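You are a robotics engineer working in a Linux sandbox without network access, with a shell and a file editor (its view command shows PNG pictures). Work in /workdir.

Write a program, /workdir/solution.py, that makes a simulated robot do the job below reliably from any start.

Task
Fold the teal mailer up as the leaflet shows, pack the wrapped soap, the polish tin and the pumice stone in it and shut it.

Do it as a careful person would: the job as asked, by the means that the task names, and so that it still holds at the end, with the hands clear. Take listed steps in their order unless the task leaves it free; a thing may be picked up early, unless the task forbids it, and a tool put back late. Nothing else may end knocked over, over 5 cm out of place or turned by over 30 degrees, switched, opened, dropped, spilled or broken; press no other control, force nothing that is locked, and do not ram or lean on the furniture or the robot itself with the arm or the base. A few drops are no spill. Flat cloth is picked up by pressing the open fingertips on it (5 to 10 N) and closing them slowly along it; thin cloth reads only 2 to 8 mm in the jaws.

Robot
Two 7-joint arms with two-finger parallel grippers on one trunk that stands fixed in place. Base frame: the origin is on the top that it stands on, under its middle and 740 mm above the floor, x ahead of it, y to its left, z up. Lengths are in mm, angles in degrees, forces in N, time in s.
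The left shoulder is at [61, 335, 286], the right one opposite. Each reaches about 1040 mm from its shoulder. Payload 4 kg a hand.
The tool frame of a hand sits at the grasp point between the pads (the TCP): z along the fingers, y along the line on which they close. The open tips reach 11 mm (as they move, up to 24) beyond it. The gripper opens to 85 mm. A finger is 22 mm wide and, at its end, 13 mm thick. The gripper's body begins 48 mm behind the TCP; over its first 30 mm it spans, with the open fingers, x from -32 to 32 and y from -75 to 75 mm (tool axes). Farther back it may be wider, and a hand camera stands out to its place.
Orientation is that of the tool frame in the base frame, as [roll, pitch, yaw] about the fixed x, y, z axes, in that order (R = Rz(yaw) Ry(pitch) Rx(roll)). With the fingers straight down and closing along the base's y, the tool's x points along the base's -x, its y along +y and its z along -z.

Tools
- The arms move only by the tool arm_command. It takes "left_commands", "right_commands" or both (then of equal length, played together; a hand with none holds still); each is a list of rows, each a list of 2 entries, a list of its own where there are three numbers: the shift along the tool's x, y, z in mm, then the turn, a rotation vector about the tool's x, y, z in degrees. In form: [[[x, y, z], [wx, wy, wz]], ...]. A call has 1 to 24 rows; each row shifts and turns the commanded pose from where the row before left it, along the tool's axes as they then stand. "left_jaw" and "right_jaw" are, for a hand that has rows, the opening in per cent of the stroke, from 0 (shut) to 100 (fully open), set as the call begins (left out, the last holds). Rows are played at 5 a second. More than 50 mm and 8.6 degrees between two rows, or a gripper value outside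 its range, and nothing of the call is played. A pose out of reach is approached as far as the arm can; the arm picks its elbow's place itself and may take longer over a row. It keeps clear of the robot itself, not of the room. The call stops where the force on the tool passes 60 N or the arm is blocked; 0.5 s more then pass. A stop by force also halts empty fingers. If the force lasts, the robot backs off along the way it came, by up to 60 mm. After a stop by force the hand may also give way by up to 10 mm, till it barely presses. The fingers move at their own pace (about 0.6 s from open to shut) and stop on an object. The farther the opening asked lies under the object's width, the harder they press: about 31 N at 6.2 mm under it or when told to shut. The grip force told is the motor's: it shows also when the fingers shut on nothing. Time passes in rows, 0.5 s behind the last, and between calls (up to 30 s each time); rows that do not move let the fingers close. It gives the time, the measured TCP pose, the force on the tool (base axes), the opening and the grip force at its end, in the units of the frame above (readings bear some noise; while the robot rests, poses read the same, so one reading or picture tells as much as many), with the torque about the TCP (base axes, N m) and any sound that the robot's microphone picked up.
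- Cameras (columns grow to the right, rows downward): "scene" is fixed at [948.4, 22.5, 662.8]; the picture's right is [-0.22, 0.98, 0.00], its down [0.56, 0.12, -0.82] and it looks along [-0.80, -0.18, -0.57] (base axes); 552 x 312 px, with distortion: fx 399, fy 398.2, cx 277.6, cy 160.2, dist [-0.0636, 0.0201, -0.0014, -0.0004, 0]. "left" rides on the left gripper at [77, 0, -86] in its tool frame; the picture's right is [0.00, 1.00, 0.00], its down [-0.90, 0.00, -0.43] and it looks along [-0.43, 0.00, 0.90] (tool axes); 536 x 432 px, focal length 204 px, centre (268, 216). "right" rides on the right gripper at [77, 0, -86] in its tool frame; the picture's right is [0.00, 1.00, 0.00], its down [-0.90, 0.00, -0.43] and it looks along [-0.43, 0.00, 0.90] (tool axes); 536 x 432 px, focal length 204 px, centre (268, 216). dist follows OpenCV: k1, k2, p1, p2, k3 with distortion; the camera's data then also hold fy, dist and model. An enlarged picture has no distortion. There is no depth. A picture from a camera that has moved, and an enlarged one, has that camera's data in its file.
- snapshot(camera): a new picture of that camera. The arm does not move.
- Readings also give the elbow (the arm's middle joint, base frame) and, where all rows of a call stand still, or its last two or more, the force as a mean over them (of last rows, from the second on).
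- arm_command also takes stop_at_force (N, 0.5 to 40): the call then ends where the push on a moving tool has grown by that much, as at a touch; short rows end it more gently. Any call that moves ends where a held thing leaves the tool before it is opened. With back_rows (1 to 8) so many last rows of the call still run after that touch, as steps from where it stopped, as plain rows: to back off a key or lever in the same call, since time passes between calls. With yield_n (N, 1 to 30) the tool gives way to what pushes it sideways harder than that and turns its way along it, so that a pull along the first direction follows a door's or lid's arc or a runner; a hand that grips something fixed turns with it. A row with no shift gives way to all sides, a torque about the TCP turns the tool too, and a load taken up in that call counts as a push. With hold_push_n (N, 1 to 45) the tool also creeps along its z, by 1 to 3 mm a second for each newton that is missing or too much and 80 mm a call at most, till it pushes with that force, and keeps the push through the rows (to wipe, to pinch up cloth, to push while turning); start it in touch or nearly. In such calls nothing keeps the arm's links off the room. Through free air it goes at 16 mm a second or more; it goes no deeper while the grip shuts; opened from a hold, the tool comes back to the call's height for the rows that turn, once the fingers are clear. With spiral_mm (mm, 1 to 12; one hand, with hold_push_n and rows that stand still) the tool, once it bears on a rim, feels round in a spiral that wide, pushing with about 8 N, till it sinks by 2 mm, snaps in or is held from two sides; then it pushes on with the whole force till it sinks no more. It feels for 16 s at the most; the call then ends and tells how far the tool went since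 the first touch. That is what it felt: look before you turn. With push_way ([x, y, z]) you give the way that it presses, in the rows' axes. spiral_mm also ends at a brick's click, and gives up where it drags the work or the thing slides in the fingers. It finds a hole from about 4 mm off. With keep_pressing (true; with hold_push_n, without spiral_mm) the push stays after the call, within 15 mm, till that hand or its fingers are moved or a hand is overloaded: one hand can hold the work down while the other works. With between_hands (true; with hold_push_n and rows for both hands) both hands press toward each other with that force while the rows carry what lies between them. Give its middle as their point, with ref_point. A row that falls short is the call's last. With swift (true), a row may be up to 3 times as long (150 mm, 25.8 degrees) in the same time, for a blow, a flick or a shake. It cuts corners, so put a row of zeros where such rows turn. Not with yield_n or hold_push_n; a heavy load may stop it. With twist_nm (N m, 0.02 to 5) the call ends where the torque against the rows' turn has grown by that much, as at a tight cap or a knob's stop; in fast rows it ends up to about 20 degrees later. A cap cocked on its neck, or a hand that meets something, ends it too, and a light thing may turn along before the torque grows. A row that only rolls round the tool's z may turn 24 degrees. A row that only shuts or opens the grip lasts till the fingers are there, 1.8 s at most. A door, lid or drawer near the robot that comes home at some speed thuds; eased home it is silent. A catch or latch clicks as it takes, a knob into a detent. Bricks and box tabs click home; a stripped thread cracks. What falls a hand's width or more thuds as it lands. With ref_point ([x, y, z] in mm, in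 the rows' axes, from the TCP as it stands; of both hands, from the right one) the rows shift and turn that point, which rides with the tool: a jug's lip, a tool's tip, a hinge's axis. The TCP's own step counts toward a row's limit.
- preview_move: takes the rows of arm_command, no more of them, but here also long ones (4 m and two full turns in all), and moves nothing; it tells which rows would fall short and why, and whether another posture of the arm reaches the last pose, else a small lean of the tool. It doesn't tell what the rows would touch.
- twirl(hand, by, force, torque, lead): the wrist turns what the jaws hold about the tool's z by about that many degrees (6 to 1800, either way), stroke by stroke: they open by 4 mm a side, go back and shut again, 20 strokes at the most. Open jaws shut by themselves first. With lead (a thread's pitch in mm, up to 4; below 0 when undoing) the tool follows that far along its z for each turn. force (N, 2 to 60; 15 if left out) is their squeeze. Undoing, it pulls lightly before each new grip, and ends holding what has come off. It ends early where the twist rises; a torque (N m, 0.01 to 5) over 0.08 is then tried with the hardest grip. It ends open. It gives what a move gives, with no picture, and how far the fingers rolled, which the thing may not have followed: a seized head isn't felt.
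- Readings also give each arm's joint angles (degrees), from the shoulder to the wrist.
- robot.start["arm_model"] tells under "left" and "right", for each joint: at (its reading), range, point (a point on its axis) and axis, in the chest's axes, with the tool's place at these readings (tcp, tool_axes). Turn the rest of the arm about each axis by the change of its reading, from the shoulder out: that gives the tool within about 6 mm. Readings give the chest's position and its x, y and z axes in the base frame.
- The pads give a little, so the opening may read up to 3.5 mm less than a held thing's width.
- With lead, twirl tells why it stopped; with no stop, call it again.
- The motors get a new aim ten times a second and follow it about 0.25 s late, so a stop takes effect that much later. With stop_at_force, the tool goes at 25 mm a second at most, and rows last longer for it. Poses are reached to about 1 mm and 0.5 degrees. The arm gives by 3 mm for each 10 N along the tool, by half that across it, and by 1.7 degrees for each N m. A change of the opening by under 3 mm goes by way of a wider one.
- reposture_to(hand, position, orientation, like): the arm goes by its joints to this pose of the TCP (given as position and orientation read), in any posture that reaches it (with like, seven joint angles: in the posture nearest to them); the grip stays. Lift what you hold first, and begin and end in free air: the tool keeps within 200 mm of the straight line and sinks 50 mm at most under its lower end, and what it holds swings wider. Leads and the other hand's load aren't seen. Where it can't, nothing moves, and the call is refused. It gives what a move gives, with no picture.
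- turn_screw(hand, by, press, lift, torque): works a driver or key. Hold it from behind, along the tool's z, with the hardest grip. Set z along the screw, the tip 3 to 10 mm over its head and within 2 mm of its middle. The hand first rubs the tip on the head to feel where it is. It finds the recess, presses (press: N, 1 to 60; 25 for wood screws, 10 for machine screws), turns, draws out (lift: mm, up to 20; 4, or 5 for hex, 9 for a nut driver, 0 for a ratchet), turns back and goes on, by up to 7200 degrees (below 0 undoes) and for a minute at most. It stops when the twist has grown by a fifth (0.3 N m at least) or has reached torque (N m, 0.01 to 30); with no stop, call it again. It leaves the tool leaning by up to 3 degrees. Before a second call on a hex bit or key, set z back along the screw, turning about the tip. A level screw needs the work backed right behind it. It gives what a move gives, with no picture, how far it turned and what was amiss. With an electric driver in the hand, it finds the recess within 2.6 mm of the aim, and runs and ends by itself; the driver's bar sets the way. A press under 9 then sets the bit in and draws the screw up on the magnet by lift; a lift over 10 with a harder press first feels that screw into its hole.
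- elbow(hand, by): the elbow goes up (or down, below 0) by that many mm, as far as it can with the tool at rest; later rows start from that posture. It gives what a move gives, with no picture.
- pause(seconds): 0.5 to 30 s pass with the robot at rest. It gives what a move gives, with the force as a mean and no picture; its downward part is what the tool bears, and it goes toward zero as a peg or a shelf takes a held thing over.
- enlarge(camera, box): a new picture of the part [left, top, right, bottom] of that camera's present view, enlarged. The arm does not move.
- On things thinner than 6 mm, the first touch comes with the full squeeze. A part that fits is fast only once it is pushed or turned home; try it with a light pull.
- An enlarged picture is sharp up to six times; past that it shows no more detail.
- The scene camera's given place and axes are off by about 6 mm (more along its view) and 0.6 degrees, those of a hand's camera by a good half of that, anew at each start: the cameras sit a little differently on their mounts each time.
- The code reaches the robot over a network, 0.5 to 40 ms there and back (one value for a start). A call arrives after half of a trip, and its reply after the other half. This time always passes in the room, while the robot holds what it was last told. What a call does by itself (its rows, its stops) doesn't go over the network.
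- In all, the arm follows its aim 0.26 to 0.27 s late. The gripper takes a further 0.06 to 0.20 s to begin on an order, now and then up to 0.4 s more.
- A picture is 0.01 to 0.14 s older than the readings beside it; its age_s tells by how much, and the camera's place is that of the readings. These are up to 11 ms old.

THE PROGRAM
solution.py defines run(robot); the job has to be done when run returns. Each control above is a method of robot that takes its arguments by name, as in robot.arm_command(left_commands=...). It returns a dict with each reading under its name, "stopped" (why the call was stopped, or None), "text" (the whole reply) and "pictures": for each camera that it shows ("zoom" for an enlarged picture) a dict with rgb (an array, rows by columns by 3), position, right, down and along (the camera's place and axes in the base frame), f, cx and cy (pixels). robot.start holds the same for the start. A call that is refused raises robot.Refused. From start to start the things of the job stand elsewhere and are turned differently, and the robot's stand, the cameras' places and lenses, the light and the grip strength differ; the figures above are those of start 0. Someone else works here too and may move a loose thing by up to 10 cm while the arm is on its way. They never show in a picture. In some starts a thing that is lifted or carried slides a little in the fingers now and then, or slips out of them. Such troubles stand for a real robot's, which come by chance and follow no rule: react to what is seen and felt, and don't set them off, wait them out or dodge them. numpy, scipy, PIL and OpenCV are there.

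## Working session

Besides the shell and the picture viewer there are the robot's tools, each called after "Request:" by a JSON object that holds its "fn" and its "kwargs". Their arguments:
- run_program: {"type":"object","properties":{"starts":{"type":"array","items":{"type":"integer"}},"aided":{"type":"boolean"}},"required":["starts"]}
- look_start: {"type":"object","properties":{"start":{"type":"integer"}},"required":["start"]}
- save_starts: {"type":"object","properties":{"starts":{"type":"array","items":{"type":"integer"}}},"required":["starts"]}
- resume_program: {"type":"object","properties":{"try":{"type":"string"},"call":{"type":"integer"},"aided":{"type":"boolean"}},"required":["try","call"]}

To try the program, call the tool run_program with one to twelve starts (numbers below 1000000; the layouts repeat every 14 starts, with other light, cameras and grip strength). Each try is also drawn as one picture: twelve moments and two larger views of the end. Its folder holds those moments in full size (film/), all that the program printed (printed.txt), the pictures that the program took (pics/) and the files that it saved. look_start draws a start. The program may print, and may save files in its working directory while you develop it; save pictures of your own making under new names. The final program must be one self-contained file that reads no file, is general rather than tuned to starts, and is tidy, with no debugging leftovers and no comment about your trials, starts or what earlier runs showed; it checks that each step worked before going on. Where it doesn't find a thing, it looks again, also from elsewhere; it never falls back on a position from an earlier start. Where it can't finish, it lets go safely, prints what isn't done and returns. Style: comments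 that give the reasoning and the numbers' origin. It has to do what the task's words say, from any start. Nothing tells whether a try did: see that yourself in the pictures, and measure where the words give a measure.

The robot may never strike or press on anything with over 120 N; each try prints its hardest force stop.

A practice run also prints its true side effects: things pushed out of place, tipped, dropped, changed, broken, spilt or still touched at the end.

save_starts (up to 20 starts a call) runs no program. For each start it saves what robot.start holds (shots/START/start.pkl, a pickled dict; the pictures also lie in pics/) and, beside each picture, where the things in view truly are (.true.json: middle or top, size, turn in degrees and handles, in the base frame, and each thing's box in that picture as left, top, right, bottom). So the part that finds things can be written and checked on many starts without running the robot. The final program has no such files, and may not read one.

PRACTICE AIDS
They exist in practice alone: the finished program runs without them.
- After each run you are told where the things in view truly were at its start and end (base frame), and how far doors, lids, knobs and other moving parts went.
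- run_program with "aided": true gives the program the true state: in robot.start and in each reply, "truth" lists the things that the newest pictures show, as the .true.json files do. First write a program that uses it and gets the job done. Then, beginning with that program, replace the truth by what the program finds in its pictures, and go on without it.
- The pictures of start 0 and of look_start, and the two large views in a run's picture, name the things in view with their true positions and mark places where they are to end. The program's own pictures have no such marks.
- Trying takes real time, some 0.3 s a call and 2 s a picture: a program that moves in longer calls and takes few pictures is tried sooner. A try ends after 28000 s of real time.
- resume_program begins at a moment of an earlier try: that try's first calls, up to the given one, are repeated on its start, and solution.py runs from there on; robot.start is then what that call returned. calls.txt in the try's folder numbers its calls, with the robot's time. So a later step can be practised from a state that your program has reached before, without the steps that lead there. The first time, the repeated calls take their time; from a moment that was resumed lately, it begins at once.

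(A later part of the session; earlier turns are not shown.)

```bash
cd /workdir; cat s/eyes.py
```

```text
# ------------------------------------------------------------------- seeing
class Chart:
    """A grid on the bench."""

    def __init__(self, centre, half, step):
        self.step, self.corner = step, np.array(centre[:2], float) - half
        self.shape = tuple((np.full(2, 2) * half / step + 1).astype(int))
        self.xy = np.stack(np.indices(self.shape), -1) * step + self.corner

    def read(self, values, points):
        i = np.clip(((points[..., :2] - self.corner) / self.step + 0.5).astype(int), 0, np.array(self.shape) - 1)
        return values[i[..., 0], i[..., 1]]


BENCH = Chart((250, 0), (500, 850), 4)  # all that the hands reach


def paint(mask, outlines):
    for corners in outlines:
        if len(corners) > 2:
            cv2.fillConvexPoly(mask, cv2.convexHull(np.clip(8 * corners, -1e5, 1e5).astype(np.int32)), 1, shift=3)
    return mask


def sample(image, pixels):
    """Values at rows of pixels; 0 outside the picture."""
    return cv2.remap(image, np.float32(pixels), None, cv2.INTER_LINEAR) if len(pixels) else np.zeros(pixels.shape[:-1])


class View:
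    """A picture. `mount` is how its camera sits other than told: three shifts (mm) and three turns (degrees)."""

    def __init__(self, camera, picture, mount, robot_parts):
        self.camera, self.mount = camera, mount
        self.position = np.array(picture["position"], float)
        self.axes = np.array([picture["right"], picture["down"], picture["along"]], float)
        self.f = np.array([picture["f"], picture.get("fy") or picture["f"]])
        self.centre = np.array([picture["cx"], picture["cy"]])
        self.rgb = np.array(picture["rgb"], np.float32)
        if picture.get("dist") is not None:
            lens = np.array([[self.f[0], 0, self.centre[0]], [0, self.f[1], self.centre[1]], [0, 0, 1]])
            self.rgb = cv2.undistort(self.rgb, lens, np.array(picture["dist"], float))
        r, g, b = np.moveaxis(cv2.GaussianBlur(self.rgb, (0, 0), 0.7), -1, 0)
        # (g - r) / (g + r) is 0.2 and more on the card, also in shade, and below 0.05 on bench, floor and robot.
        self.green = g - r
        self.teal = (g - r > 0.1 * (g + r) + 2) & (abs(b - g) < 0.17 * g + 3)
        self.tint = np.dstack([np.log((r + 8) / (g + 8)), np.log((b + 8) / (g + 8))])
        robot = paint(np.zeros(g.shape, np.uint8), [self.project(p[self.depth(p) > 15]) for p in robot_parts])
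        self.open = np.float32(cv2.dilate(robot, np.ones((9, 9), np.uint8)) == 0)
        self.open[[0, -1]] = self.open[:, [0, -1]] = 0
        self.vote = np.where(self.teal, 1, -self.open)

    def depth(self, points):
        return (points - self.position) @ self.axes[2]

    def project(self, points):
        d = ((points - self.position) @ self.axes.T - self.mount[:3]) @ Rotation.from_rotvec(self.mount[3:], True).as_matrix()
        return d[..., :2] / np.maximum(d[..., 2:], 1) * self.f + self.centre

    def shadow(self, corners):
        """Which pixels the panels cover."""
        return paint(np.zeros(self.teal.shape, np.uint8), [self.project(c) for c in corners])

    def edges(self, rim, corners, reach):
        """Looks for the card's outline up to `reach` mm beside where the model has it.

        Gives the rim points that should show, on which face of the card, the way out in the picture, the
        size of a pixel in mm, and the pixels where the outline is (nan where none was found)."""
        pixels, depth, covered = self.project(rim), self.depth(rim[:, 0]), np.float32(self.shadow(corners))
        out = (pixels[:, 2] - pixels[:, 0])[:, ::-1] * (1, -1)
        out /= size(out)[:, None] + 1e-9
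        out *= np.where(sample(covered, pixels[:, :1] + 4 * out[:, None]) < sample(covered, pixels[:, :1] - 4 * out[:, None]), 1, -1)
        face = (((pixels[:, 1] - pixels[:, 0]) * out).sum(1) > 0).astype(int)
        at = pixels[np.arange(len(rim)), face]
        probes = at[:, None] + np.array([[-3], [2.5], [6]]) * out[:, None]
        index = np.flatnonzero((abs(sample(covered, probes) - (1, 0, 0)).sum(1) < 0.2)
                               & (sample(self.open, probes)[:, 1] > 0.9) & (depth > 40))
        at, out, pixel = at[index], out[index], depth[index] / self.f[0]
        steps = np.arange(-45, 45.1, 0.5)
        line = at[:, None] + steps[:, None] * out[:, None]
        drop = -ndimage.gaussian_filter1d(sample(self.green, line), 2, axis=1, order=1)
        teal, other_stuff = sample(self.vote, line) > 0, sample(self.vote, line) < 0
        away = abs(steps) / np.maximum(2.5, reach / pixel)[:, None]
        score = drop * np.roll(teal, 6, 1) * np.roll(other_stuff, -6, 1) * np.maximum(0, 1 - away ** 2) ** 0.2
        peak = drop * (abs(steps - steps[score.argmax(1), None]) < 1.1)
        peak = np.maximum(0, peak - 0.8 * peak.max(1, keepdims=True)) + 1e-9
        found = at + out * (peak @ steps / peak.sum(1))[:, None]
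        found[score.max(1) < 1] = np.nan
        return index, face[index], out, pixel, found


def shape_of(M, folds):
    """The card's rim points (lower face, upper face, a step along the rim) and its panels' corners, in the base frame."""
    return M.out(np.vstack(folded(RIMS, folds))), [M.out(corners) for corners in folded(CORNERS, folds)]


def search(views, centre, folds, far, turns):
    """The places within `far` mm where the card would lie on most teal, best first."""
    points, chart = card(folds)[::11], Chart(centre, far, 12)
    found = []
    for yaw in turns:
        spots = points @ rot(Z, yaw).T + lifted(chart.xy.reshape(-1, 1, 2), 0)
        score = sum(sample(view.vote, view.project(spots)).mean(1) for view in views)
        found.append((score.max(), Frame(*chart.xy.reshape(-1, 2)[score.argmax()], yaw)))
    return [M for _, M in sorted(found, key=lambda f: -f[0])]


def fit(views, M, folds, doubt, loose=None, mounts=()):
    """Draws the model's outline onto the outline in the pictures.

    `doubt` (mm) and `loose` (degrees for each fold) say how far it may be off; `mounts` are cameras
    to calibrate, each with its tolerances. Gives place, folds and the share of the outline that fits."""
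    loose = loose or {}
    first = np.concatenate([[*M.c[:2], M.yaw], [folds.get(name, 0) for name in loose], *[m for m, _ in mounts]])
    sigma = np.concatenate([[doubt, doubt, doubt / 2], list(loose.values()), *[s for _, s in mounts]])

    def take(x):
        for i, (mount, _) in enumerate(mounts):
            mount[:] = x[3 + len(loose) + 6 * i:][:6]
        return Frame(*x[:3]), {**folds, **dict(zip(loose, x[3:]))}

    def misses(rim, matches):
        return np.concatenate([((view.project(rim[i, face]) - found) * out).sum(1) * pixel
                               for view, (i, face, out, pixel, found) in zip(views, matches)])

    x = first.copy()
    for reach in np.geomspace(max(3 * doubt, 1.5 * max([0, *loose.values()]), 6), 3, 7):
        rim, corners = shape_of(*take(x))
        matches = [view.edges(rim, corners, reach) for view in views]
        miss = misses(rim, matches)
        slopes = np.column_stack([misses(shape_of(*take(x + 0.05 * d))[0], matches) - miss for d in np.eye(len(x))]) / 0.05
        good = np.isfinite(miss)
        # Neighbouring rim points err together, so that each counts like one of 3 mm or 2 pixels.
        noise = np.hypot(3, 2 * np.concatenate([m[3] for m in matches]))[good]
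        step = np.zeros(len(x))
        for _ in range(5):
            weight = 1 / noise ** 2 / (1 + ((miss[good] + slopes[good] @ step) / (reach / 2.5)) ** 2)
            weighted = slopes[good].T * weight
            step = np.linalg.solve(weighted @ slopes[good] + np.diag(sigma ** -2), (first - x) / sigma ** 2 - weighted @ miss[good])
        x += step
    return *take(x), float((abs(miss[good]) < 2.5).sum() / (len(miss) + 10))


def mismatch(views, M, folds):
    """The area (cm2, over all views) where model and teal differ."""
    corners = shape_of(M, folds)[1]
    return sum(((view.shadow(corners) != view.teal) * view.open).sum() * (view.depth(M.c) / view.f[0]) ** 2 for view in views) / 100


def bench_tint(views, M):
    """The colour that one camera gives the bench: the commonest one round the flat blank."""
    colours = []
    for view in views:
        beside = ndimage.distance_transform_edt(view.shadow(shape_of(M, {})[1]) == 0) * view.depth(M.c) / view.f[0]
        colours.append(view.tint[(beside > 10) & (beside < 50) & (view.vote < 0)])
    colours = np.vstack(colours)
    tint = np.median(colours, 0)
    for _ in range(3):
        tint = np.median(colours[size(colours - tint) < 0.08], 0)
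    return tint


def blend(views, images, chart, z):
    """The mean of images on a level plane, the sharper ones counting more, and where any shows it with under 5 mm a pixel."""
    total, count, points = 0, 0, lifted(chart.xy, z)
    for view, image in zip(views, images):
        pixels, sharpness = view.project(points), view.position[2] * view.f[0] / ((points - view.position) ** 2).sum(2)
        weight = (sample(view.open, pixels) > 0.99) * sharpness ** 2
        total, count = total + weight[..., None] * np.atleast_3d(sample(np.float32(image), pixels)), count + weight
    seen = count > 0.2 ** 2
    return *np.moveaxis(total, 2, 0) / np.where(seen, count, np.inf), seen


def bench_layout(views, tints, M):
    """The bench's near edge (outward normal, distance), and the cells of BENCH that are bare and that are taken."""
    # Shade leaves the bench's tint within 0.04; the neighbours' boards and the room's floor are 0.15 off.
    strange, seen = blend(views, [ramp(size(view.tint - tints[view.camera]), 0.04, 0.12) for view in views], BENCH, 0)
    blank = paint(np.zeros(BENCH.shape, np.uint8), [(c[:, :2] - BENCH.corner)[:, ::-1] / BENCH.step for c in shape_of(M, {})[1]])
    blank = ndimage.binary_dilation(blank, iterations=3)
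    near = seen & ~blank & (size(BENCH.xy - M.c[:2]) < 550)
    places, gain, lines = BENCH.xy[near] - M.c[:2], strange[near] - 0.5, []
    for angle in np.arange(0, 360, 0.5):  # the longest line with bench on this side and other colours beyond
        normal = heading(angle)
        profile = np.cumsum(np.bincount(np.maximum(places @ normal[:2], 0).astype(int), gain, 400)[:400])
        step = (profile[60:] + profile[:-60] - 2 * profile[30:-30]) * (2 - normal @ M.R @ V)
        lines.append((step.max(), normal, M.c @ normal + 30 + step.argmax()))
    _, normal, distance = max(lines, key=lambda line: line[0])
    on_bench = BENCH.xy @ normal[:2] < distance - 10
    return normal, distance, on_bench & (blank | seen & (strange < 0.5)), on_bench & ~blank & (strange > 0.7)


# length, width, and the height at which a thing's colour gives its middle from any side; all are 18 mm tall
THINGS = {"wrapped soap": (88, 50, 9), "polish tin": (54, 54, 14), "pumice stone": (80, 36, 10)}


def likeness(view, name, tints):
    """How much each pixel looks like a thing: cream, blue, or speckled grey."""
    red, blue = np.moveaxis(view.tint - tints[view.camera], -1, 0)
    if name == "wrapped soap":
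        return ramp(blue, -0.06, -0.14) * ramp(red + 0.2 * blue, 0.08, 0.03) * ~view.teal
    if name == "polish tin":
        return ramp(blue, 0.22, 0.34) * ramp(red, -0.1, -0.2)
    light = cv2.GaussianBlur(np.log(view.rgb.sum(2) + 30), (0, 0), 0.6)
    speckle = cv2.medianBlur(abs(light - cv2.medianBlur(light, 5)), 5)
    return ramp(speckle, 0.006, 0.018) * ramp(np.hypot(red, blue), 0.16, 0.1)


def footprint(name, xy):
    """Distance from a thing's outline, for points in its own frame; below 0 inside."""
    length, width, _ = THINGS[name]
    if length == width:
        return size(xy[..., :2]) - width / 2
    over = abs(xy[..., :2]) - (length / 2, width / 2)
    return size(np.maximum(over, 0)) + np.minimum(over.max(-1), 0)


def find(views, tints, name, chart, above=0, allowed=None):
    """Where a thing's shape is most filled with its look and least ringed by it or by wood. Gives place and score (1 at best)."""
    looks = [likeness(view, name, tints) for view in views]
    looks = [np.dstack([look, np.maximum(look, 0.5 * ramp(view.tint[..., 1] - tints[view.camera][1], -0.06, -0.14))])
             for view, look in zip(views, looks)]
    turns = np.arange(0, 180, 10) if THINGS[name][0] > THINGS[name][1] else np.zeros(1)
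    for ring_from in (4, 0):  # first the right spot, then the exact place
        like, unlike, seen = blend(views, looks, chart, THINGS[name][2] + above)
        window, best = Chart((0, 0), 64, chart.step), (-np.inf,)
        barred = 0 if allowed is None else 1.0 * ~BENCH.read(allowed, chart.xy)
        for yaw in turns:
            beside, score = footprint(name, window.xy @ rot(Z, yaw)[:2, :2]), -barred
            inside = ramp(beside / chart.step, 0.5, -0.5)
            for image, part in ((like, inside), (-unlike, (1 - inside) * (beside > ring_from - 1) * (beside < ring_from + 14))):
                total, shown = (cv2.filter2D(np.float32(a), -1, part / part.sum(), borderType=cv2.BORDER_CONSTANT) for a in (image, seen))
                score = score + total / np.maximum(shown, 0.6)
            best = max(best, (score.max(), *chart.xy.reshape(-1, 2)[score.argmax()], yaw))
        chart, turns = Chart(best[1:3], 76, 1), best[3] + (np.arange(-8, 8.1, 1) if len(turns) > 1 else turns)
    return Frame(*best[1:]), best[0]
```

```bash
cd /workdir; cat src/plan.py
```

```text
# ------------------------------------------------- choosing poses that have room
def column(centre, radius, top, step=16):
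    a, z = np.meshgrid(np.arange(0, 360, step * 57 / radius), np.arange(0, top + 1, step))
    return np.column_stack([centre[0] + radius * cs(a.ravel()), centre[1] + radius * sn(a.ravel()), z.ravel()])


def shortfall(margin, wanted):
    """Cost of a margin: none from `wanted` on, endless below 0."""
    return np.inf if margin < 0 else max(0.0, 1 - margin / wanted) ** 2


def nearest(a, b):
    return float(np.sqrt(((a[:, None] - b) ** 2).sum(2).min()))


class Option:
    """One way to do a step with one hand: its poses (mailer frame), each with the opening and the folds there."""

    def __init__(self, hand, cost, frames, **details):
        self.hand, self.cost, self.frames = hand, cost, frames
        self.__dict__.update(details)


class Space:
    """What stands where, and how the hands get past it."""

    def __init__(self, rig):
        self.rig, self.M, self.folds = rig, None, {}
        plate = np.array(list(itertools.product(range(0, 76, 15), (-28, 0, 28), (55, 90))), float)
        self.robot_points = np.vstack([column((0, 0), 50, 55), column((0, 0), 22, 700, 24), plate]
                                      + [column(arm.foot, 50, 330, 22) for arm in rig.arms.values()])
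        self.clutter = np.zeros((0, 3))

    def surroundings(self, hand, pose, width, fingers=False):
        """Cost of a base-frame pose from the arm's limits, the robot's own parts, the bench and what stands on it."""
        arm, boxes = self.rig.arms[hand], hull(width)
        cost = shortfall(arm.slack(pose), 30)
        if cost < np.inf:
            cost += shortfall(gap(pose, boxes, self.robot_points) - 12, 25)
            cost += shortfall(gap(pose, boxes, self.clutter) - 2, 15)
            cost += shortfall(skin(pose, boxes[0 if fingers else FINGERS:])[:, 2].min() - 4, 10)
            cost += shortfall(np.hypot(*arm.links(pose)[:, :2].T).min() - 85, 40)
        return cost

    def apart(self, hand, pose, width, pose2, width2):
        """Cost of the two arms' nearness; their links are 46 mm in radius."""
        a, b = self.rig.arms[hand].links(pose), self.rig.arms[other(hand)].links(pose2)
        links = min(nearest(a[:-3], b), nearest(a, b[:-3]))
        cost = shortfall(links - 110, 50)
        if cost < np.inf and nearest(np.vstack([a[-4:], pose[0]]), np.vstack([b[-4:], pose2[0]])) < 240:
            hands = min(gap(pose, hull(width), skin(pose2, hull(width2))), gap(pose2, hull(width2), skin(pose, hull(width))))
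            cost += shortfall(hands - 6, 20)
        return cost

    def rate(self, option, M, cards=None, give=0):
        """Cost of an option by itself. The card may be pushed aside by `give` mm."""
        worst = 0
        if min(self.rig.arms[option.hand].slack(M.pose(frame[0])) for frame in option.frames) < 0:
            return np.inf
        for pose, width, folds in option.frames:
            points = card({**self.folds, **folds}) if cards is None else cards
            cost = shortfall(gap(pose, hull(width)[FINGERS:], points) - 1.5 + give, 5 + give)
            if cost < np.inf:
                cost += self.surroundings(option.hand, M.pose(pose), width)
            worst = max(worst, cost)
            if worst == np.inf:
                break
        return option.cost + worst

    def ranked(self, options, M, keep=25, **how):
        rated = []
        for option in sorted(options, key=lambda o: o.cost):
            if len(rated) >= keep and option.cost > sorted(c for c, _ in rated)[keep - 1]:
                break
            cost = self.rate(option, M, **how)
            if cost < np.inf:
                rated.append((cost, option))
        return sorted(rated, key=lambda r: r[0])[:keep]

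    def best_pair(self, works, holds, M=None, give=0, extra=None):
        """The cheapest working and holding option that go together, as (cost, work, hold)."""
        M, best = M or self.M, (np.inf, None, None)
        for hand in HANDS:
            mine = self.ranked([o for o in works if o.hand == hand], M, give=give)
            if not mine:
                continue
            swept = np.vstack([card({**self.folds, **folds}) for _, _, folds in mine[0][1].frames])
            theirs = self.ranked([o for o in holds if o.hand != hand], M, keep=60, cards=np.unique(swept.round(), axis=0))
            pairs = [(a + b + (extra(w, h) if extra else 0), w, h) for a, w in mine for b, h in theirs]
            for cost, work, hold in sorted(pairs, key=lambda p: p[0]):
                if cost >= best[0]:
                    break
                held, held_width, _ = hold.frames[0]
                worst = 0
                for pose, width, _ in work.frames[::-1]:
                    worst = max(worst, self.apart(hand, M.pose(pose), width, M.pose(held), held_width))
                    if cost + worst >= best[0]:
                        break
                else:
                    best = cost + worst, work, hold
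        return best

    def free(self, hand, path, width, points):
        """Whether a hand gets along a path in free air. Where it starts or ends close to things, it may stay as close."""
        rig, partner = self.rig, other(hand)
        poses = between(rig.aim[hand], path, 35, 12)
        arm, boxes = rig.arms[hand], hull(width)
        ends = [rig.aim[hand], path[-1]]
        if min(arm.slack(pose) for pose in poses) < min(0, arm.slack(ends[0])):
            return False
        close = [min(15, gap(pose, boxes, points) - 1) for pose in ends]
        for pose in poses:
            away = [np.linalg.norm(pose[0] - end[0]) for end in ends]
            if gap(pose, boxes, points) < min(15, *[c + max(0, a - 100) / 4 for c, a in zip(close, away)]):
                return False
            if np.hypot(*arm.links(pose)[:, :2].T).min() < 80:
                return False
            if self.apart(hand, pose, width, rig.aim[partner], rig.width(partner)) == np.inf:
                return False
        return True

    def ways(self, start, goal):
        """Paths from one pose to another: draw back, cross over at some height, come in."""
        def azimuth(R):
            level = R[:, 0] - R[:, 2] * R[2, 0] / (R[2, 2] - 1)
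            return np.degrees(np.arctan2(level[1], level[0]))

        def raised(pose, height, along):
            way = unit(Z - along * (pose[1][:, 2] + Z))
            return shifted(pose, way * max(0, height - pose[0][2]) / way[2])

        yield [goal]
        first, turn = azimuth(start[1]), wrap(azimuth(goal[1]) - azimuth(start[1]))
        out = self.M.R @ -V if self.M else U
        for ahead, height, back, into in itertools.product((0, 100, 200), (130, 200, 270, 330), (1, 0), (1, 0)):
            a, b = raised(start, height, back), raised(goal, height, into)
            for by in (None, turn, turn - 360 * np.sign(turn)):
                if by is None:
                    middle = [between(a, [b], 1e4, 1e4)[0]] if not ahead else None
                    if middle:
                        yield [a, b, goal]
                    continue
                yield [a] + [(a[0] + (b[0] - a[0]) * t + out * ahead * np.sin(np.pi * t), tool(first + by * t))
                             for t in (0.25, 0.5, 0.75)] + [b, goal]

    def travel(self, hand, goal, width=None, then=()):
        """Takes a hand through free air to a base-frame pose, from which it can follow `then`."""
        rig = self.rig
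        points = np.vstack([self.robot_points, self.clutter] + ([self.M.out(card(self.folds))] if self.M else []))
        widest = rig.width(hand) if width is None else width
        refused = 0
        for path in self.ways(rig.aim[hand], goal):
            if refused < 4 and self.free(hand, path, widest, points):
                if rig.reaches(hand, path + list(then)):
                    rig.move({hand: path}, jaws=None if width is None else {hand: width})
                    if not rig.settle(hand, goal):
                        raise Failed("the arm was held up on its way")
                    return
                refused += 1
        raise Failed(f"the {hand} hand finds no way")

    def make_way(self, hand, poses):
        """Parks a hand, unless it is clear of the base-frame poses that the other one is about to take."""
        rig = self.rig

        def crowding(pose):
            return max(self.apart(hand, pose, 85, p, 85) for p in poses)

        if crowding(rig.aim[hand]) == 0 and rig.aim[hand][0][2] > 100:
            return
        shoulder, spots = rig.arms[hand].shoulder, []
        points = self.M.out(card(self.folds))
        for bearing, far, z in itertools.product(range(-75, 76, 15), (330, 430, 530), (240, 320)):
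            pose = shoulder * (1, 1, 0) + (far * cs(bearing), far * sn(bearing), z), tool(bearing)
            cost = self.surroundings(hand, pose, 85) + shortfall(gap(pose, hull(85), points) - 20, 30)
            if cost < np.inf:
                spots.append((cost + 3 * crowding(pose) + np.linalg.norm(pose[0] - rig.aim[hand][0]) / 1000, pose))
        for cost, pose in sorted(spots, key=lambda s: s[0])[:5]:
            try:
                return self.travel(hand, pose)
            except Failed:
                continue
        raise Failed(f"the {hand} hand finds no place to wait")
```

```bash
cd /workdir; cat src/steps.py
```

```text
# ------------------------------------------------------------------ the steps
def arc(angle, radius, behind=1.5):
    """(outward, up) from a crease of a point on the outer face of a panel folded by that angle."""
    return radius * cs(angle) + behind * sn(angle), 1.5 + radius * sn(angle) - behind * cs(angle)


def grid(**choices):
    return [dict(zip(choices, values)) for values in itertools.product(*choices.values())]


class Folder(Space):
    def log(self, hand, tag, *keys):
        g = self.rig
        p, R = self.M.local(g.pose(hand))
        print(tag, hand[0], p + R[:, 2] * tip_z(g.width(hand)), "F", g.force(hand) @ self.M.R, "w", g.width(hand), ab(g.now, *keys))

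    def see(self):
        self.M = true_frame(self.rig.now) or self.M

    def poses(self, frames):
        return [self.M.pose(frame[0]) for frame in frames]

    def run(self, hand, frames, mm=4, deg=3, keys=(), parts=1, **options):
        for part in np.array_split(np.arange(len(frames)), parts):
            self.rig.move({hand: self.poses([frames[i] for i in part])}, mm=mm, deg=deg, **options)
            tag = frames[part[-1]][2]
            self.log(hand, str([round(a) for a in tag.values()] if isinstance(tag, dict) else tag), *keys)

    def come(self, option, lead=15):
        """Brings a hand to just before the first pose of an option."""
        poses = self.poses(option.frames)
        before = shifted(poses[0], Z * lead)
        self.travel(option.hand, before, option.frames[0][1], then=poses)

    # ---- holding
    def presses(self):
        return [Option(o["hand"], (o["forward"] + abs(o["side"]) + abs(o["u"]) + 2 * (o["v"] - 22)) / 100,
                       [(tips_at((o["u"], o["v"], 3), tool(o["camera"], o["forward"], o["side"]), 0), 0, {})], **{"u": o["u"], "o": o})
                for o in grid(hand=HANDS, u=(-70, -45, -20, 20, 45, 70), v=(22, 35), camera=(-90, -45, -135, 0, 180, 90),
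                              forward=(0, 15, 30), side=(-30, -15, 0, 15, 30))]

    def press(self, hold, force=44):
        g, hand = self.rig, hold.hand
        self.come(hold, 20)
        pose = self.poses(hold.frames)[0]
        low = skin(pose, hull(0)[:FINGERS])[:, 2].min()
        g.move({hand: [shifted(pose, Z * (3 - low - 5))]}, mm=4)
        for _ in range(3):
            missing = force - g.force(hand)[2]
            if missing > 4:
                g.shift(hand, -Z * min(missing, 30) * 0.33)
        self.log(hand, "press")

    def pinches(self, places=(-60, -30, 0, 30, 60)):
        return [Option(o["hand"], abs(o["side"]) / 100 + (0.3 if abs(o["u"]) < 20 else 0),
                       [(tips_at((o["u"], -56.5, 26 + 11 * abs(sn(o["side"]))), tool(o["camera"], 0, o["side"]), 3), 3, {"front": 90})], u=o["u"], o=o)
                for o in grid(hand=HANDS, u=places, camera=(0, 180), side=(-40, -30, -15, 0, 15, 30, 40))]

    def wall_pinches(self, s):
        return [Option(o["hand"], (o["forward"] - o["v"]) / 100,
                       [(tips_at((s * 100.3, o["v"], 26 + 11 * sn(o["forward"])), tool(-90, o["forward"]), 10), 10, {})], u=s * 100, o=o)
                for o in grid(hand=HANDS, v=(0, -20), forward=(0, 15))]

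    def pinch(self, hold):
        g, hand = self.rig, hold.hand
        pose = self.poses(hold.frames)[0]
        self.travel(hand, shifted(pose, -pose[1][:, 2] * 55), 60, then=[pose])
        g.move({hand: [pose]}, mm=15)
        g.jaws(hand, 0, 4)
        self.log(hand, "pinch", "fw")

    def let_go(self, hand, width=30):
        g = self.rig
        g.jaws(hand, width, 2)
        g.shift(hand, -g.aim[hand][1][:, 2] * 70, mm=20)

    def carry(self, hand, to):
        g = self.rig
        here = g.aim[hand]
        there = to.pose(self.M.local(here))
        g.move({hand: [shifted(here, 3 * Z), shifted(there, 3 * Z), there]}, mm=12, deg=3)
        self.M = to
        self.log(hand, "carried", "fw")

    # ---- lifting a flat panel
    def bite(self, hand, outside, inside, inward, force):
        """Presses a pad against the edge of a flat panel. Gives the shift that this took from `inside`."""
        g, way = self.rig, self.M.R @ inward
        g.move({hand: [self.M.pose(outside[0])] * 4}, mm=6)
        self.log(hand, "outside")
        up, off = np.clip((g.force(hand)[2] - 3) / 3, -1, 3), 1
        for _ in range(6):
            g.move({hand: [shifted(self.M.pose(inside[0]), way * off + Z * up)] * 4}, mm=4)
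            felt = g.force(hand)
            missing = force + 0.7 * max(0, felt[2]) + felt @ way
            self.log(hand, f"bite {off:.1f} {up:.1f} {missing:.1f}")
            if missing < 1.5:
                return inward * off + Z * up
            off += min(3.5, 0.6 * missing)
            up += np.clip((felt[2] - 3) / 6, -0.5, 1)
        raise Failed("no edge was felt")

    # ---- front wall
    def front_options(self):
        options = []
        for o in grid(hand=HANDS, u=(-70, -40, 40, 70), camera=(0, 180), side=(-15, 0, 15), forward=(5, 25)):
            def frame(angle, radius=None, o=o):
                out, up = arc(angle, radius or np.interp(angle, (0, 60, 120), (55, 46, 45)))
                R = tool(o["camera"], np.interp(angle, (30, 100), (5, o["forward"])), o["side"])
                up += 11 * abs(sn(o["side"])) - np.interp(angle, (0, 10), (1, 0))
                return pad_at((o["u"], -56.5 - out, up), R, 48, -V), 48, {"front": angle}
            frames = [frame(0, 68)] + [frame(a) for a in (0, 15, 30, 50, 70, 90, 110, 130, 145, 160)]
            options.append(Option(o["hand"], abs(o["side"]) / 30 + o["forward"] / 100, frames, u=o["u"], frame=frame, o=o))
        return options

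    def fold_front(self):
        g = self.rig
        cost, work, hold = self.best_pair(self.front_options(), self.presses(), extra=lambda w, h: abs(w.u - h.u) / 150)
        print("front", round(cost, 2), work.o, hold.o)
        hand = work.hand
        self.make_way(hand, self.poses(hold.frames))
        self.press(hold)
        self.come(work)
        off = self.bite(hand, work.frames[0], work.frame(0, 54), V, 13)
        self.run(hand, [(shifted(work.frame(a, 54)[0], off), 0, a) for a in (10, 20, 30, 38)], mm=2.2, keys=["fw"])
        self.run(hand, [work.frame(30, 62), work.frame(6, 64)], mm=8, keys=["fw"])
        self.run(hand, [work.frame(8)] + work.frames[2:], mm=5, parts=2, keys=["fw"])
        g.call("pause", seconds=9)
        self.log(hand, "held", "fw")
        self.run(hand, [work.frame(a) for a in (130, 100, 80)], mm=12, keys=["fw"])
        g.move({hand: [shifted(g.aim[hand], Z * 50)], hold.hand: [shifted(g.aim[hold.hand], Z * 30)]}, mm=15)
        self.folds["front"] = 86
        self.log(hand, "done", "fw")

    # ---- back wall
    def lifts(self):
        options = []
        for hold in self.pinches():
            for lean in (0.25,):
                p, R = hold.frames[0][0]
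                hinge = np.array([p[0], -56.5, 1.5])
                frames = [((hinge + 113 * (V - cs(a) * V + sn(a) * Z) + rot(U, -lean * a) @ (p - hinge), rot(U, -lean * a) @ R), 3, {"front": 90})
                          for a in (0, 15, 30, 45, 60, 75)]
                options.append(Option(hold.hand, hold.cost + 0.7 - lean, frames, u=hold.u, o=(hold.o, lean)))
        return options

    def back_presses(self):
        return [Option(o["hand"], (abs(o["side"]) + abs(o["forward"])) / 100,
                       [(tips_at((o["u"], 88, 3), tool(o["camera"], o["forward"], o["side"]), 0), 0, {})], u=o["u"], o=o)
                for o in grid(hand=HANDS, u=(-80, -50, 50, 80), camera=(-90, -45, -135, 0, 180, 45, 135, 90),
                              forward=(-15, 0, 15), side=(-40, -20, 0, 20, 40))]

    def crush_options(self):
        options = []
        for o in grid(hand=HANDS, s=(1, -1), camera=(0, 180), side=(0, 15, 30), forward=(0, 15)):
            R = tool(o["camera"], 0, o["s"] * o["side"])

            def hook(angle, behind=0, o=o):
                out, up = arc(angle, 156)
                Q = tool(o["camera"], o["forward"] * np.interp(angle, (40, 80), (1, 0)), o["s"] * o["side"])
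                return pad_at((o["s"] * 116, 56.5 + out + behind, up - np.interp(angle, (30, 90), (22, 34))), Q, 60, V), 60, {"back": angle}

            def grip(angle, o=o, R=R):
                return (tips_at((o["s"] * 116, 56.5 + 61 * cs(angle), 61 * sn(angle) + 62), R, 3), 3,
                        {"back": angle, "lid": 90 - angle})
            frames = [hook(31, 18)] + [hook(a) for a in (33, 45, 60, 80)]
            options.append(Option(o["hand"], (o["side"] + o["forward"]) / 100, frames + [grip(90), grip(115)], s=o["s"], grip=grip, o=o))
        return options

    # ---- ears and side walls
    def bear(self, hand, force):
        """Pushes a hand down till it bears on the bench with that force. Gives the way that it took."""
        g, way = self.rig, 0
        for _ in range(8):
            missing = force - g.force(hand)[2]
            if missing < 3:
                break
            g.shift(hand, -Z * min(missing, 30) * 0.28)
            way += min(missing, 30) * 0.28
        return way

    def ear_options(self, wall, s):
        name, options = (wall + " ear", s), []
        first, back = self.folds.get(name, 0), wall == "back"
        if back:
            choices = grid(hand=HANDS, turn=(0, 45, 90), side=(0, 15, 30), ahead=(15, 30, 40), last=(0, 15), forward=(10, 25))
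        else:
            choices = grid(hand=HANDS, turn=(90, -90), side=(0, 15), ahead=(0,), last=(0, 15), forward=(0, -10))
        for o in choices:
            def frame(angle, o=o):
                camera = -np.interp(angle, (10, 100), (o["turn"], 90 if back else o["turn"]))
                R = tool(90 + s * (camera - 90), np.interp(angle, (30, 150), (o["ahead"], o["forward"])),
                         s * np.interp(angle, (10, 90, 150), (o["side"], 0, o["last"])))
                radius = np.interp(angle, (10, 60, 150), (46 if back else 38, 37, 40))
                at = s * (100 + radius), 71 if back else -79
                tip = touching(name, {**self.folds, name: angle}, at, R, SHUT)
                return tips_at(tip + Z * max(0, 7 - (tip + SHUT @ R.T)[:, 2].min()), R, 0), 0, {name: max(angle, first)}
            frames = [frame(a) for a in np.linspace(first, 166, 10)]
            behind = shifted(frames[0][0], V * (12 if back else -12)), 0, {}
            options.append(Option(o["hand"], (o["side"] + o["ahead"] + o["last"] + abs(o["forward"])) / 150, [behind] + frames, frame=frame, o=o))
        return options

    def fold_ear(self, work, name, key):
        g, hand = self.rig, work.hand
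        poses = self.poses(work.frames)
        outward = self.M.R @ U * name[1]
        before = shifted(poses[0], 32 * outward + 8 * Z)
        self.travel(hand, before, 0, then=poses)
        g.move({hand: poses[:1]}, mm=15)
        self.log(hand, "at", key, "bw")
        self.run(hand, work.frames[1:], mm=10, keys=[key, "fw", "bw"], parts=3)
        g.call("pause", seconds=2)
        self.log(hand, "held", key)
        self.run(hand, [(shifted(work.frame(a)[0], Z * up), 0, a) for a, up in ((145, 0), (120, 6), (95, 16), (80, 50))], mm=16, deg=8, keys=[key, "bw"])
        self.folds[name] = 95

    def nudge_options(self, s):
        options = []
        for o in grid(hand=HANDS, turn=(0, 45), side=(0, 15), forward=(10, 25)):
            R = tool(90 - s * (o["turn"] + 90), o["forward"], s * o["side"])
            frames = []
            for wall, above in ((70, 12), (70, 0), (80, 0), (90, 0), (93, 0)):
                Q, t = placed(("back ear", s), {"back": wall, ("back ear", s): 90})
                edge = Q @ (s * 142, 103.2, 1.5) + t
                frames.append((tips_at(edge + (0, -4, above), R, 0), 0, {"back": min(wall, 90)}))
            options.append(Option(o["hand"], (o["turn"] / 3 + o["side"] + o["forward"]) / 100, frames, o=o))
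        return options

    def nudge(self, work, s):
        g, hand = self.rig, work.hand
        self.come(work, 0)
        self.run(hand, work.frames[1:], mm=4, keys=["bw", "lr"[s > 0] + "be"], parts=2)
        g.shift(hand, Z * 25, mm=10)
        self.log(hand, "nudged", "bw")
        self.folds["back"] = 84

    def roll_options(self, s):
        outer, top, inner, options = ("outer", s), ("top", s), ("inner", s), []
        for o in grid(hand=HANDS, camera=(-90,), forward=(0, 15, 30), side=(0, 15)):
            def outer_pad(crease, angle, radius, folds, o=o):
                out, up = arc(angle, radius)
                R = tool(o["camera"], o["forward"], s * 5)
                up += 11 * sn(o["forward"]) - np.interp(angle, (0, 5), (1, 0))
                return pad_at((s * (crease + out), np.interp(angle, (55, 100), (-28, -20)), up), R, 54, s * U), 54, folds

            def curl(angle, radius=62, outer_pad=outer_pad):
                return outer_pad(167, angle, radius, {inner: angle})

            def lift(angle, radius=None, outer_pad=outer_pad):
                return outer_pad(103.5, 18 + 1.1 * angle, radius or np.interp(angle, (0, 35), (104, 98)), {outer: angle, top: 45})

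            def over(angle, fold, radius, lean, o=o):
                R = tool(o["camera"], o["forward"] * np.interp(fold, (40, 90), (1, 0.5)), s * lean)
                folds = {outer: angle, top: max(0, fold - 25), inner: min(fold, 25)}
                tip = touching(inner, folds, (s * (170.5 + radius), 0), R, FINGER * (1, -s * np.sign(R[0, 1]), 1))
                return pad_at(tip, R, 54, -s * U), 54, folds

            def down(z, lean, width, fold, o=o):
                R = tool(o["camera"], o["forward"] / 2 * lean / 25, s * lean)
                return pad_at((s * 106.5, 0, z), R, width, s * U), width, {outer: 90, top: 90, inner: fold}
            lifts = [curl(0, 75), curl(0), curl(40)] + [lift(a) for a in range(0, 76, 15)]
            overs = ([over(a, f, r, o["side"]) for a, f, r in ((28, 22, 42), (50, 28, 36), (72, 30, 26))] + [over(90, 35, 14, 20)]
                     + [over(90, f, r, 25) for f, r in ((55, 17), (75, 24), (92, 33))] + [down(38, 22, 54, 10), down(35, 14, 54, 20), down(34, 5, 54, 30)])
            options.append(Option(o["hand"], (o["forward"] + 15 - o["side"]) / 100, lifts + overs, curl=curl, lift=lift, lifts=lifts, overs=overs, down=down, o=o))
        return options

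    def roll(self, work, s):
        g, hand = self.rig, work.hand
        keys = ["lr"[s > 0] + k for k in ("ow", "wt", "iw", "fe", "be")]
        self.come(work)
        off = self.bite(hand, work.lifts[0], work.curl(0), -s * U, 9)
        self.run(hand, [(shifted(work.curl(a)[0], off), 0, a) for a in (10, 20, 30, 40, 50)], mm=4, keys=keys, parts=1)
        self.run(hand, [work.curl(40, 72), work.curl(6, 72)], mm=12, keys=keys)
        self.run(hand, [work.curl(a, r) for a, r in ((6, 56), (17, 53), (30, 51))], mm=5, keys=keys)
        self.run(hand, work.lifts[3:], mm=7, keys=keys, parts=4)
        if float(ab(g.now, keys[0]).split('=')[-1]) < 60: raise Failed('no lift')
        self.run(hand, [work.lift(55), work.lift(35), work.lift(18)], mm=15, keys=keys)
        first = work.overs[0][0]
        g.move({hand: [shifted(g.aim[hand], Z * 45), self.M.pose(shifted(first, Z * 60)), self.M.pose(first)]}, mm=25)
        self.log(hand, "behind", *keys)
        self.roll2(work, s)

    def roll2(self, work, s):
        g, hand = self.rig, work.hand
        keys = ["lr"[s > 0] + k for k in ("ow", "wt", "iw", "fe", "be")] + ["bw"]
        self.run(hand, work.overs[1:], mm=6, deg=4, keys=keys, parts=9)
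        for z, width in ((33, 40), (30, 26)):
            g.move({hand: self.poses([work.down(z, 0, width, 0)])}, mm=6, jaws={hand: width})
            self.log(hand, f"jaws {width}", *keys)
        self.seat(hand, s, work.o["camera"])

    def seat(self, hand, s, camera):
        g = self.rig
        keys = ["lr"[s > 0] + k for k in ("ow", "wt", "iw", "fe", "be")] + ["bw"]

        def astride(lean):
            return self.M.pose(tips_at((s * 100.3, 0, 30), tool(camera, 0, s * lean), 10))
        g.heard = ""
        for _ in range(3):
            g.move({hand: [astride(-8)]}, mm=5, deg=4, jaws={hand: 22})
            self.log(hand, "tilt", *keys)
            g.jaws(hand, 0, 1)
            g.move({hand: [astride(2)]}, deg=2)
            self.log(hand, "rolled", *keys)
            if g.width(hand) < 11:
                break
        for force in (20, 26, 32, 38):
            if "click" in g.heard:
                break
            self.bear(hand, force)
            self.log(hand, f"bear {force}", *keys)
        print([l for l in g.heard.split("\n") if "click" in l.lower()])

    # ---- the lid and its flaps
    def wing_options(self, s):
        options = []
        for o in grid(hand=HANDS, lean=(8, 15, 22)):
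            def on_lid(u, along, off, slope):
                return np.array([s * u, 62 + along * cs(slope) - off * sn(slope), 62 + along * sn(slope) + off * cs(slope)])

            def turned(angle, width=3, behind=0, o=o):
                R = tool(90 - s * (90 + angle), -o["lean"])
                point = on_lid(92 + 38 * cs(angle), 68, 38 * sn(angle) - behind, 90 - o["lean"])
                return tips_at(point, R, width), width, {"lid": 6 - o["lean"], ("wing", s): angle}

            def pushed(u, along, off, slope, lean, angle):
                return pad_at(on_lid(u, along, off + 11, slope), tool(-90, -lean), 40, s * U), 40, {"lid": slope - 84, ("wing", s): angle}
            around = turned(22, 75, 14 + (28 - o["lean"]) * 1.2)
            turns = [(*around[:2], {})] + [turned(a) for a in (22, 40, 60, 80, 98)]
            pushes = [pushed(90, 65, 24, 70, o["lean"], 95), pushed(70, 58, 20, 66, 5, 135), pushed(56, 50, 12, 60, 0, 160), pushed(49, 48, 4, 52, 0, 170)]
            options.append(Option(o["hand"], (22 - o["lean"]) / 30, turns + pushes, turns=turns, pushes=pushes, o=o))
        return options

    def fold_wing(self, work, s):
        g, hand = self.rig, work.hand
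        keys = ["lr"[s > 0] + "lw", "l", "bw"]
        self.come(work, 45)
        self.run(hand, work.turns[:1], mm=15, keys=keys)
        self.run(hand, work.turns[1:2] * 2, mm=8, keys=keys, jaws={hand: 0})
        self.run(hand, work.turns[2:], mm=8, deg=7, keys=keys, parts=2)
        self.run(hand, work.pushes, mm=7, deg=5, keys=keys, parts=4, jaws={hand: 40})
        g.call("pause", seconds=1.5)
        self.run(hand, [(shifted(work.pushes[2][0], self.M.R.T @ Z * up + (s * out, -ahead, 0)), 0, up) for out, ahead, up in ((5, 20, 10), (40, 45, 25), (55, 45, 80))], mm=16, keys=keys)
        self.folds.update({("wing", s): 98, "lid": -20})

    def on_tuck(self, slope, fold, radius, u, behind=0):
        """A point of the tuck, for a lid that stands so many degrees up from lying back."""
        way = slope + fold
        return np.array([u, 63.4 + 109 * cs(slope) + radius * cs(way) + behind * sn(way), 62 + 109 * sn(slope) + radius * sn(way) - behind * cs(way)])

    def tuck_options(self):
        options = []
        for o in grid(hand=HANDS, u=(-30, 0, 30), camera=(0, 180), side=(-15, 0, 15)):
            def frame(slope, fold, width=3, o=o):
                R = tool(o["camera"], slope + fold - 90, o["side"])
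                return tips_at(self.on_tuck(slope, fold, 24 + 11 * abs(sn(o["side"])), o["u"]), R, width), width, {"lid": slope - 84, "tuck": fold}
            over = shifted(frame(63, 27, 85)[0], 22 * V), 85, {}
            frames = [over] + [frame(*a) for a in ((63, 27), (50, 55), (38, 82), (28, 107))]
            options.append(Option(o["hand"], abs(o["side"]) / 50 + abs(o["u"]) / 200, frames, frame=frame, o=o))
        return options

    def fold_tuck(self, work):
        g, hand = self.rig, work.hand
        keys = ["l", "t", "tf", "bw"]
        self.come(work, 45)
        self.run(hand, work.frames[:1], mm=15, keys=keys)
        self.run(hand, work.frames[1:2] * 2, mm=8, keys=keys, jaws={hand: 0})
        self.run(hand, work.frames[2:], mm=8, deg=5, keys=keys, parts=3)
        g.call("pause", seconds=2)
        self.run(hand, [work.frame(60, 55)], mm=10, deg=5, keys=keys)
        self.let_go(hand, 70)
        self.log(hand, "tuck", *keys)
        self.folds.update({"tuck": 58, "lid": -22})

    def rim_presses(self, s):
        options = []
        for o in grid(hand=HANDS, forward=(0, 15), side=(25,)):
            R = tool(90 - 90 * s, o["forward"], s * o["side"])
            options.append(Option(o["hand"], o["forward"] / 100, [(tips_at(np.array([s * 104, 0, 65]) + 3 * R[:, 0], R, 0), 0, {})], o=o))
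        return options

    def shut_options(self):
        options = []
        for o in grid(hand=HANDS, u=(-30, 0, 30), camera=(0, 180), side=(-15, 0, 15)):
            def frame(slope, fold, lean, radius=36, o=o):
                R = tool(o["camera"], lean, o["side"])
                point = self.on_tuck(slope, fold, radius, o["u"], np.interp(slope + fold, (120, 200), (7, 1.5)))
                return pad_at(point + Z * 11 * abs(sn(o["side"])), R, 50, -V), 50, {"lid": slope - 88, "tuck": fold}

            def home(slope, lean, o=o):
                R = tool(o["camera"], lean, o["side"])
                point = o["u"], 63 + 70 * cs(slope) + 1.5 * sn(slope), 62 + 70 * sn(slope) - 1.5 * cs(slope) + 11 * abs(sn(o["side"]))
                return pad_at(point, R, 62, V), 62, {"lid": slope - 90, "tuck": 95}
            behind = shifted(frame(60, 58, 0)[0], 25 * V), 50, {}
            frames = [behind] + [frame(*a) for a in ((62, 55, 0), (80, 72, 0), (95, 92, 0), (110, 106, 0), (130, 112, 3), (146, 114, 8), (156, 112, 16))]
            options.append(Option(o["hand"], abs(o["side"]) / 50 + abs(o["u"]) / 200, frames, homes=[home(165, 8), home(173, 4), home(180, 2)], o=o))
        return options

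    def shut(self, work):
        g, hand = self.rig, work.hand
        keys = ["l", "t", "tf", "bw", "fw", "llw", "rlw"]
        self.come(work, 45)
        self.run(hand, work.frames, mm=7, keys=keys, parts=8)
        self.run(hand, work.homes, mm=5, keys=keys, parts=3, jaws={hand: 62})
        for force in (6, 12):
            self.bear(hand, force)
            self.log(hand, "bear", *keys)
        print([l for l in g.heard.split("\n") if "heard" in l.lower()])
        for _ in range(4):
            g.shift(hand, Z * 15, mm=5)
            self.log(hand, "up", *keys)
```

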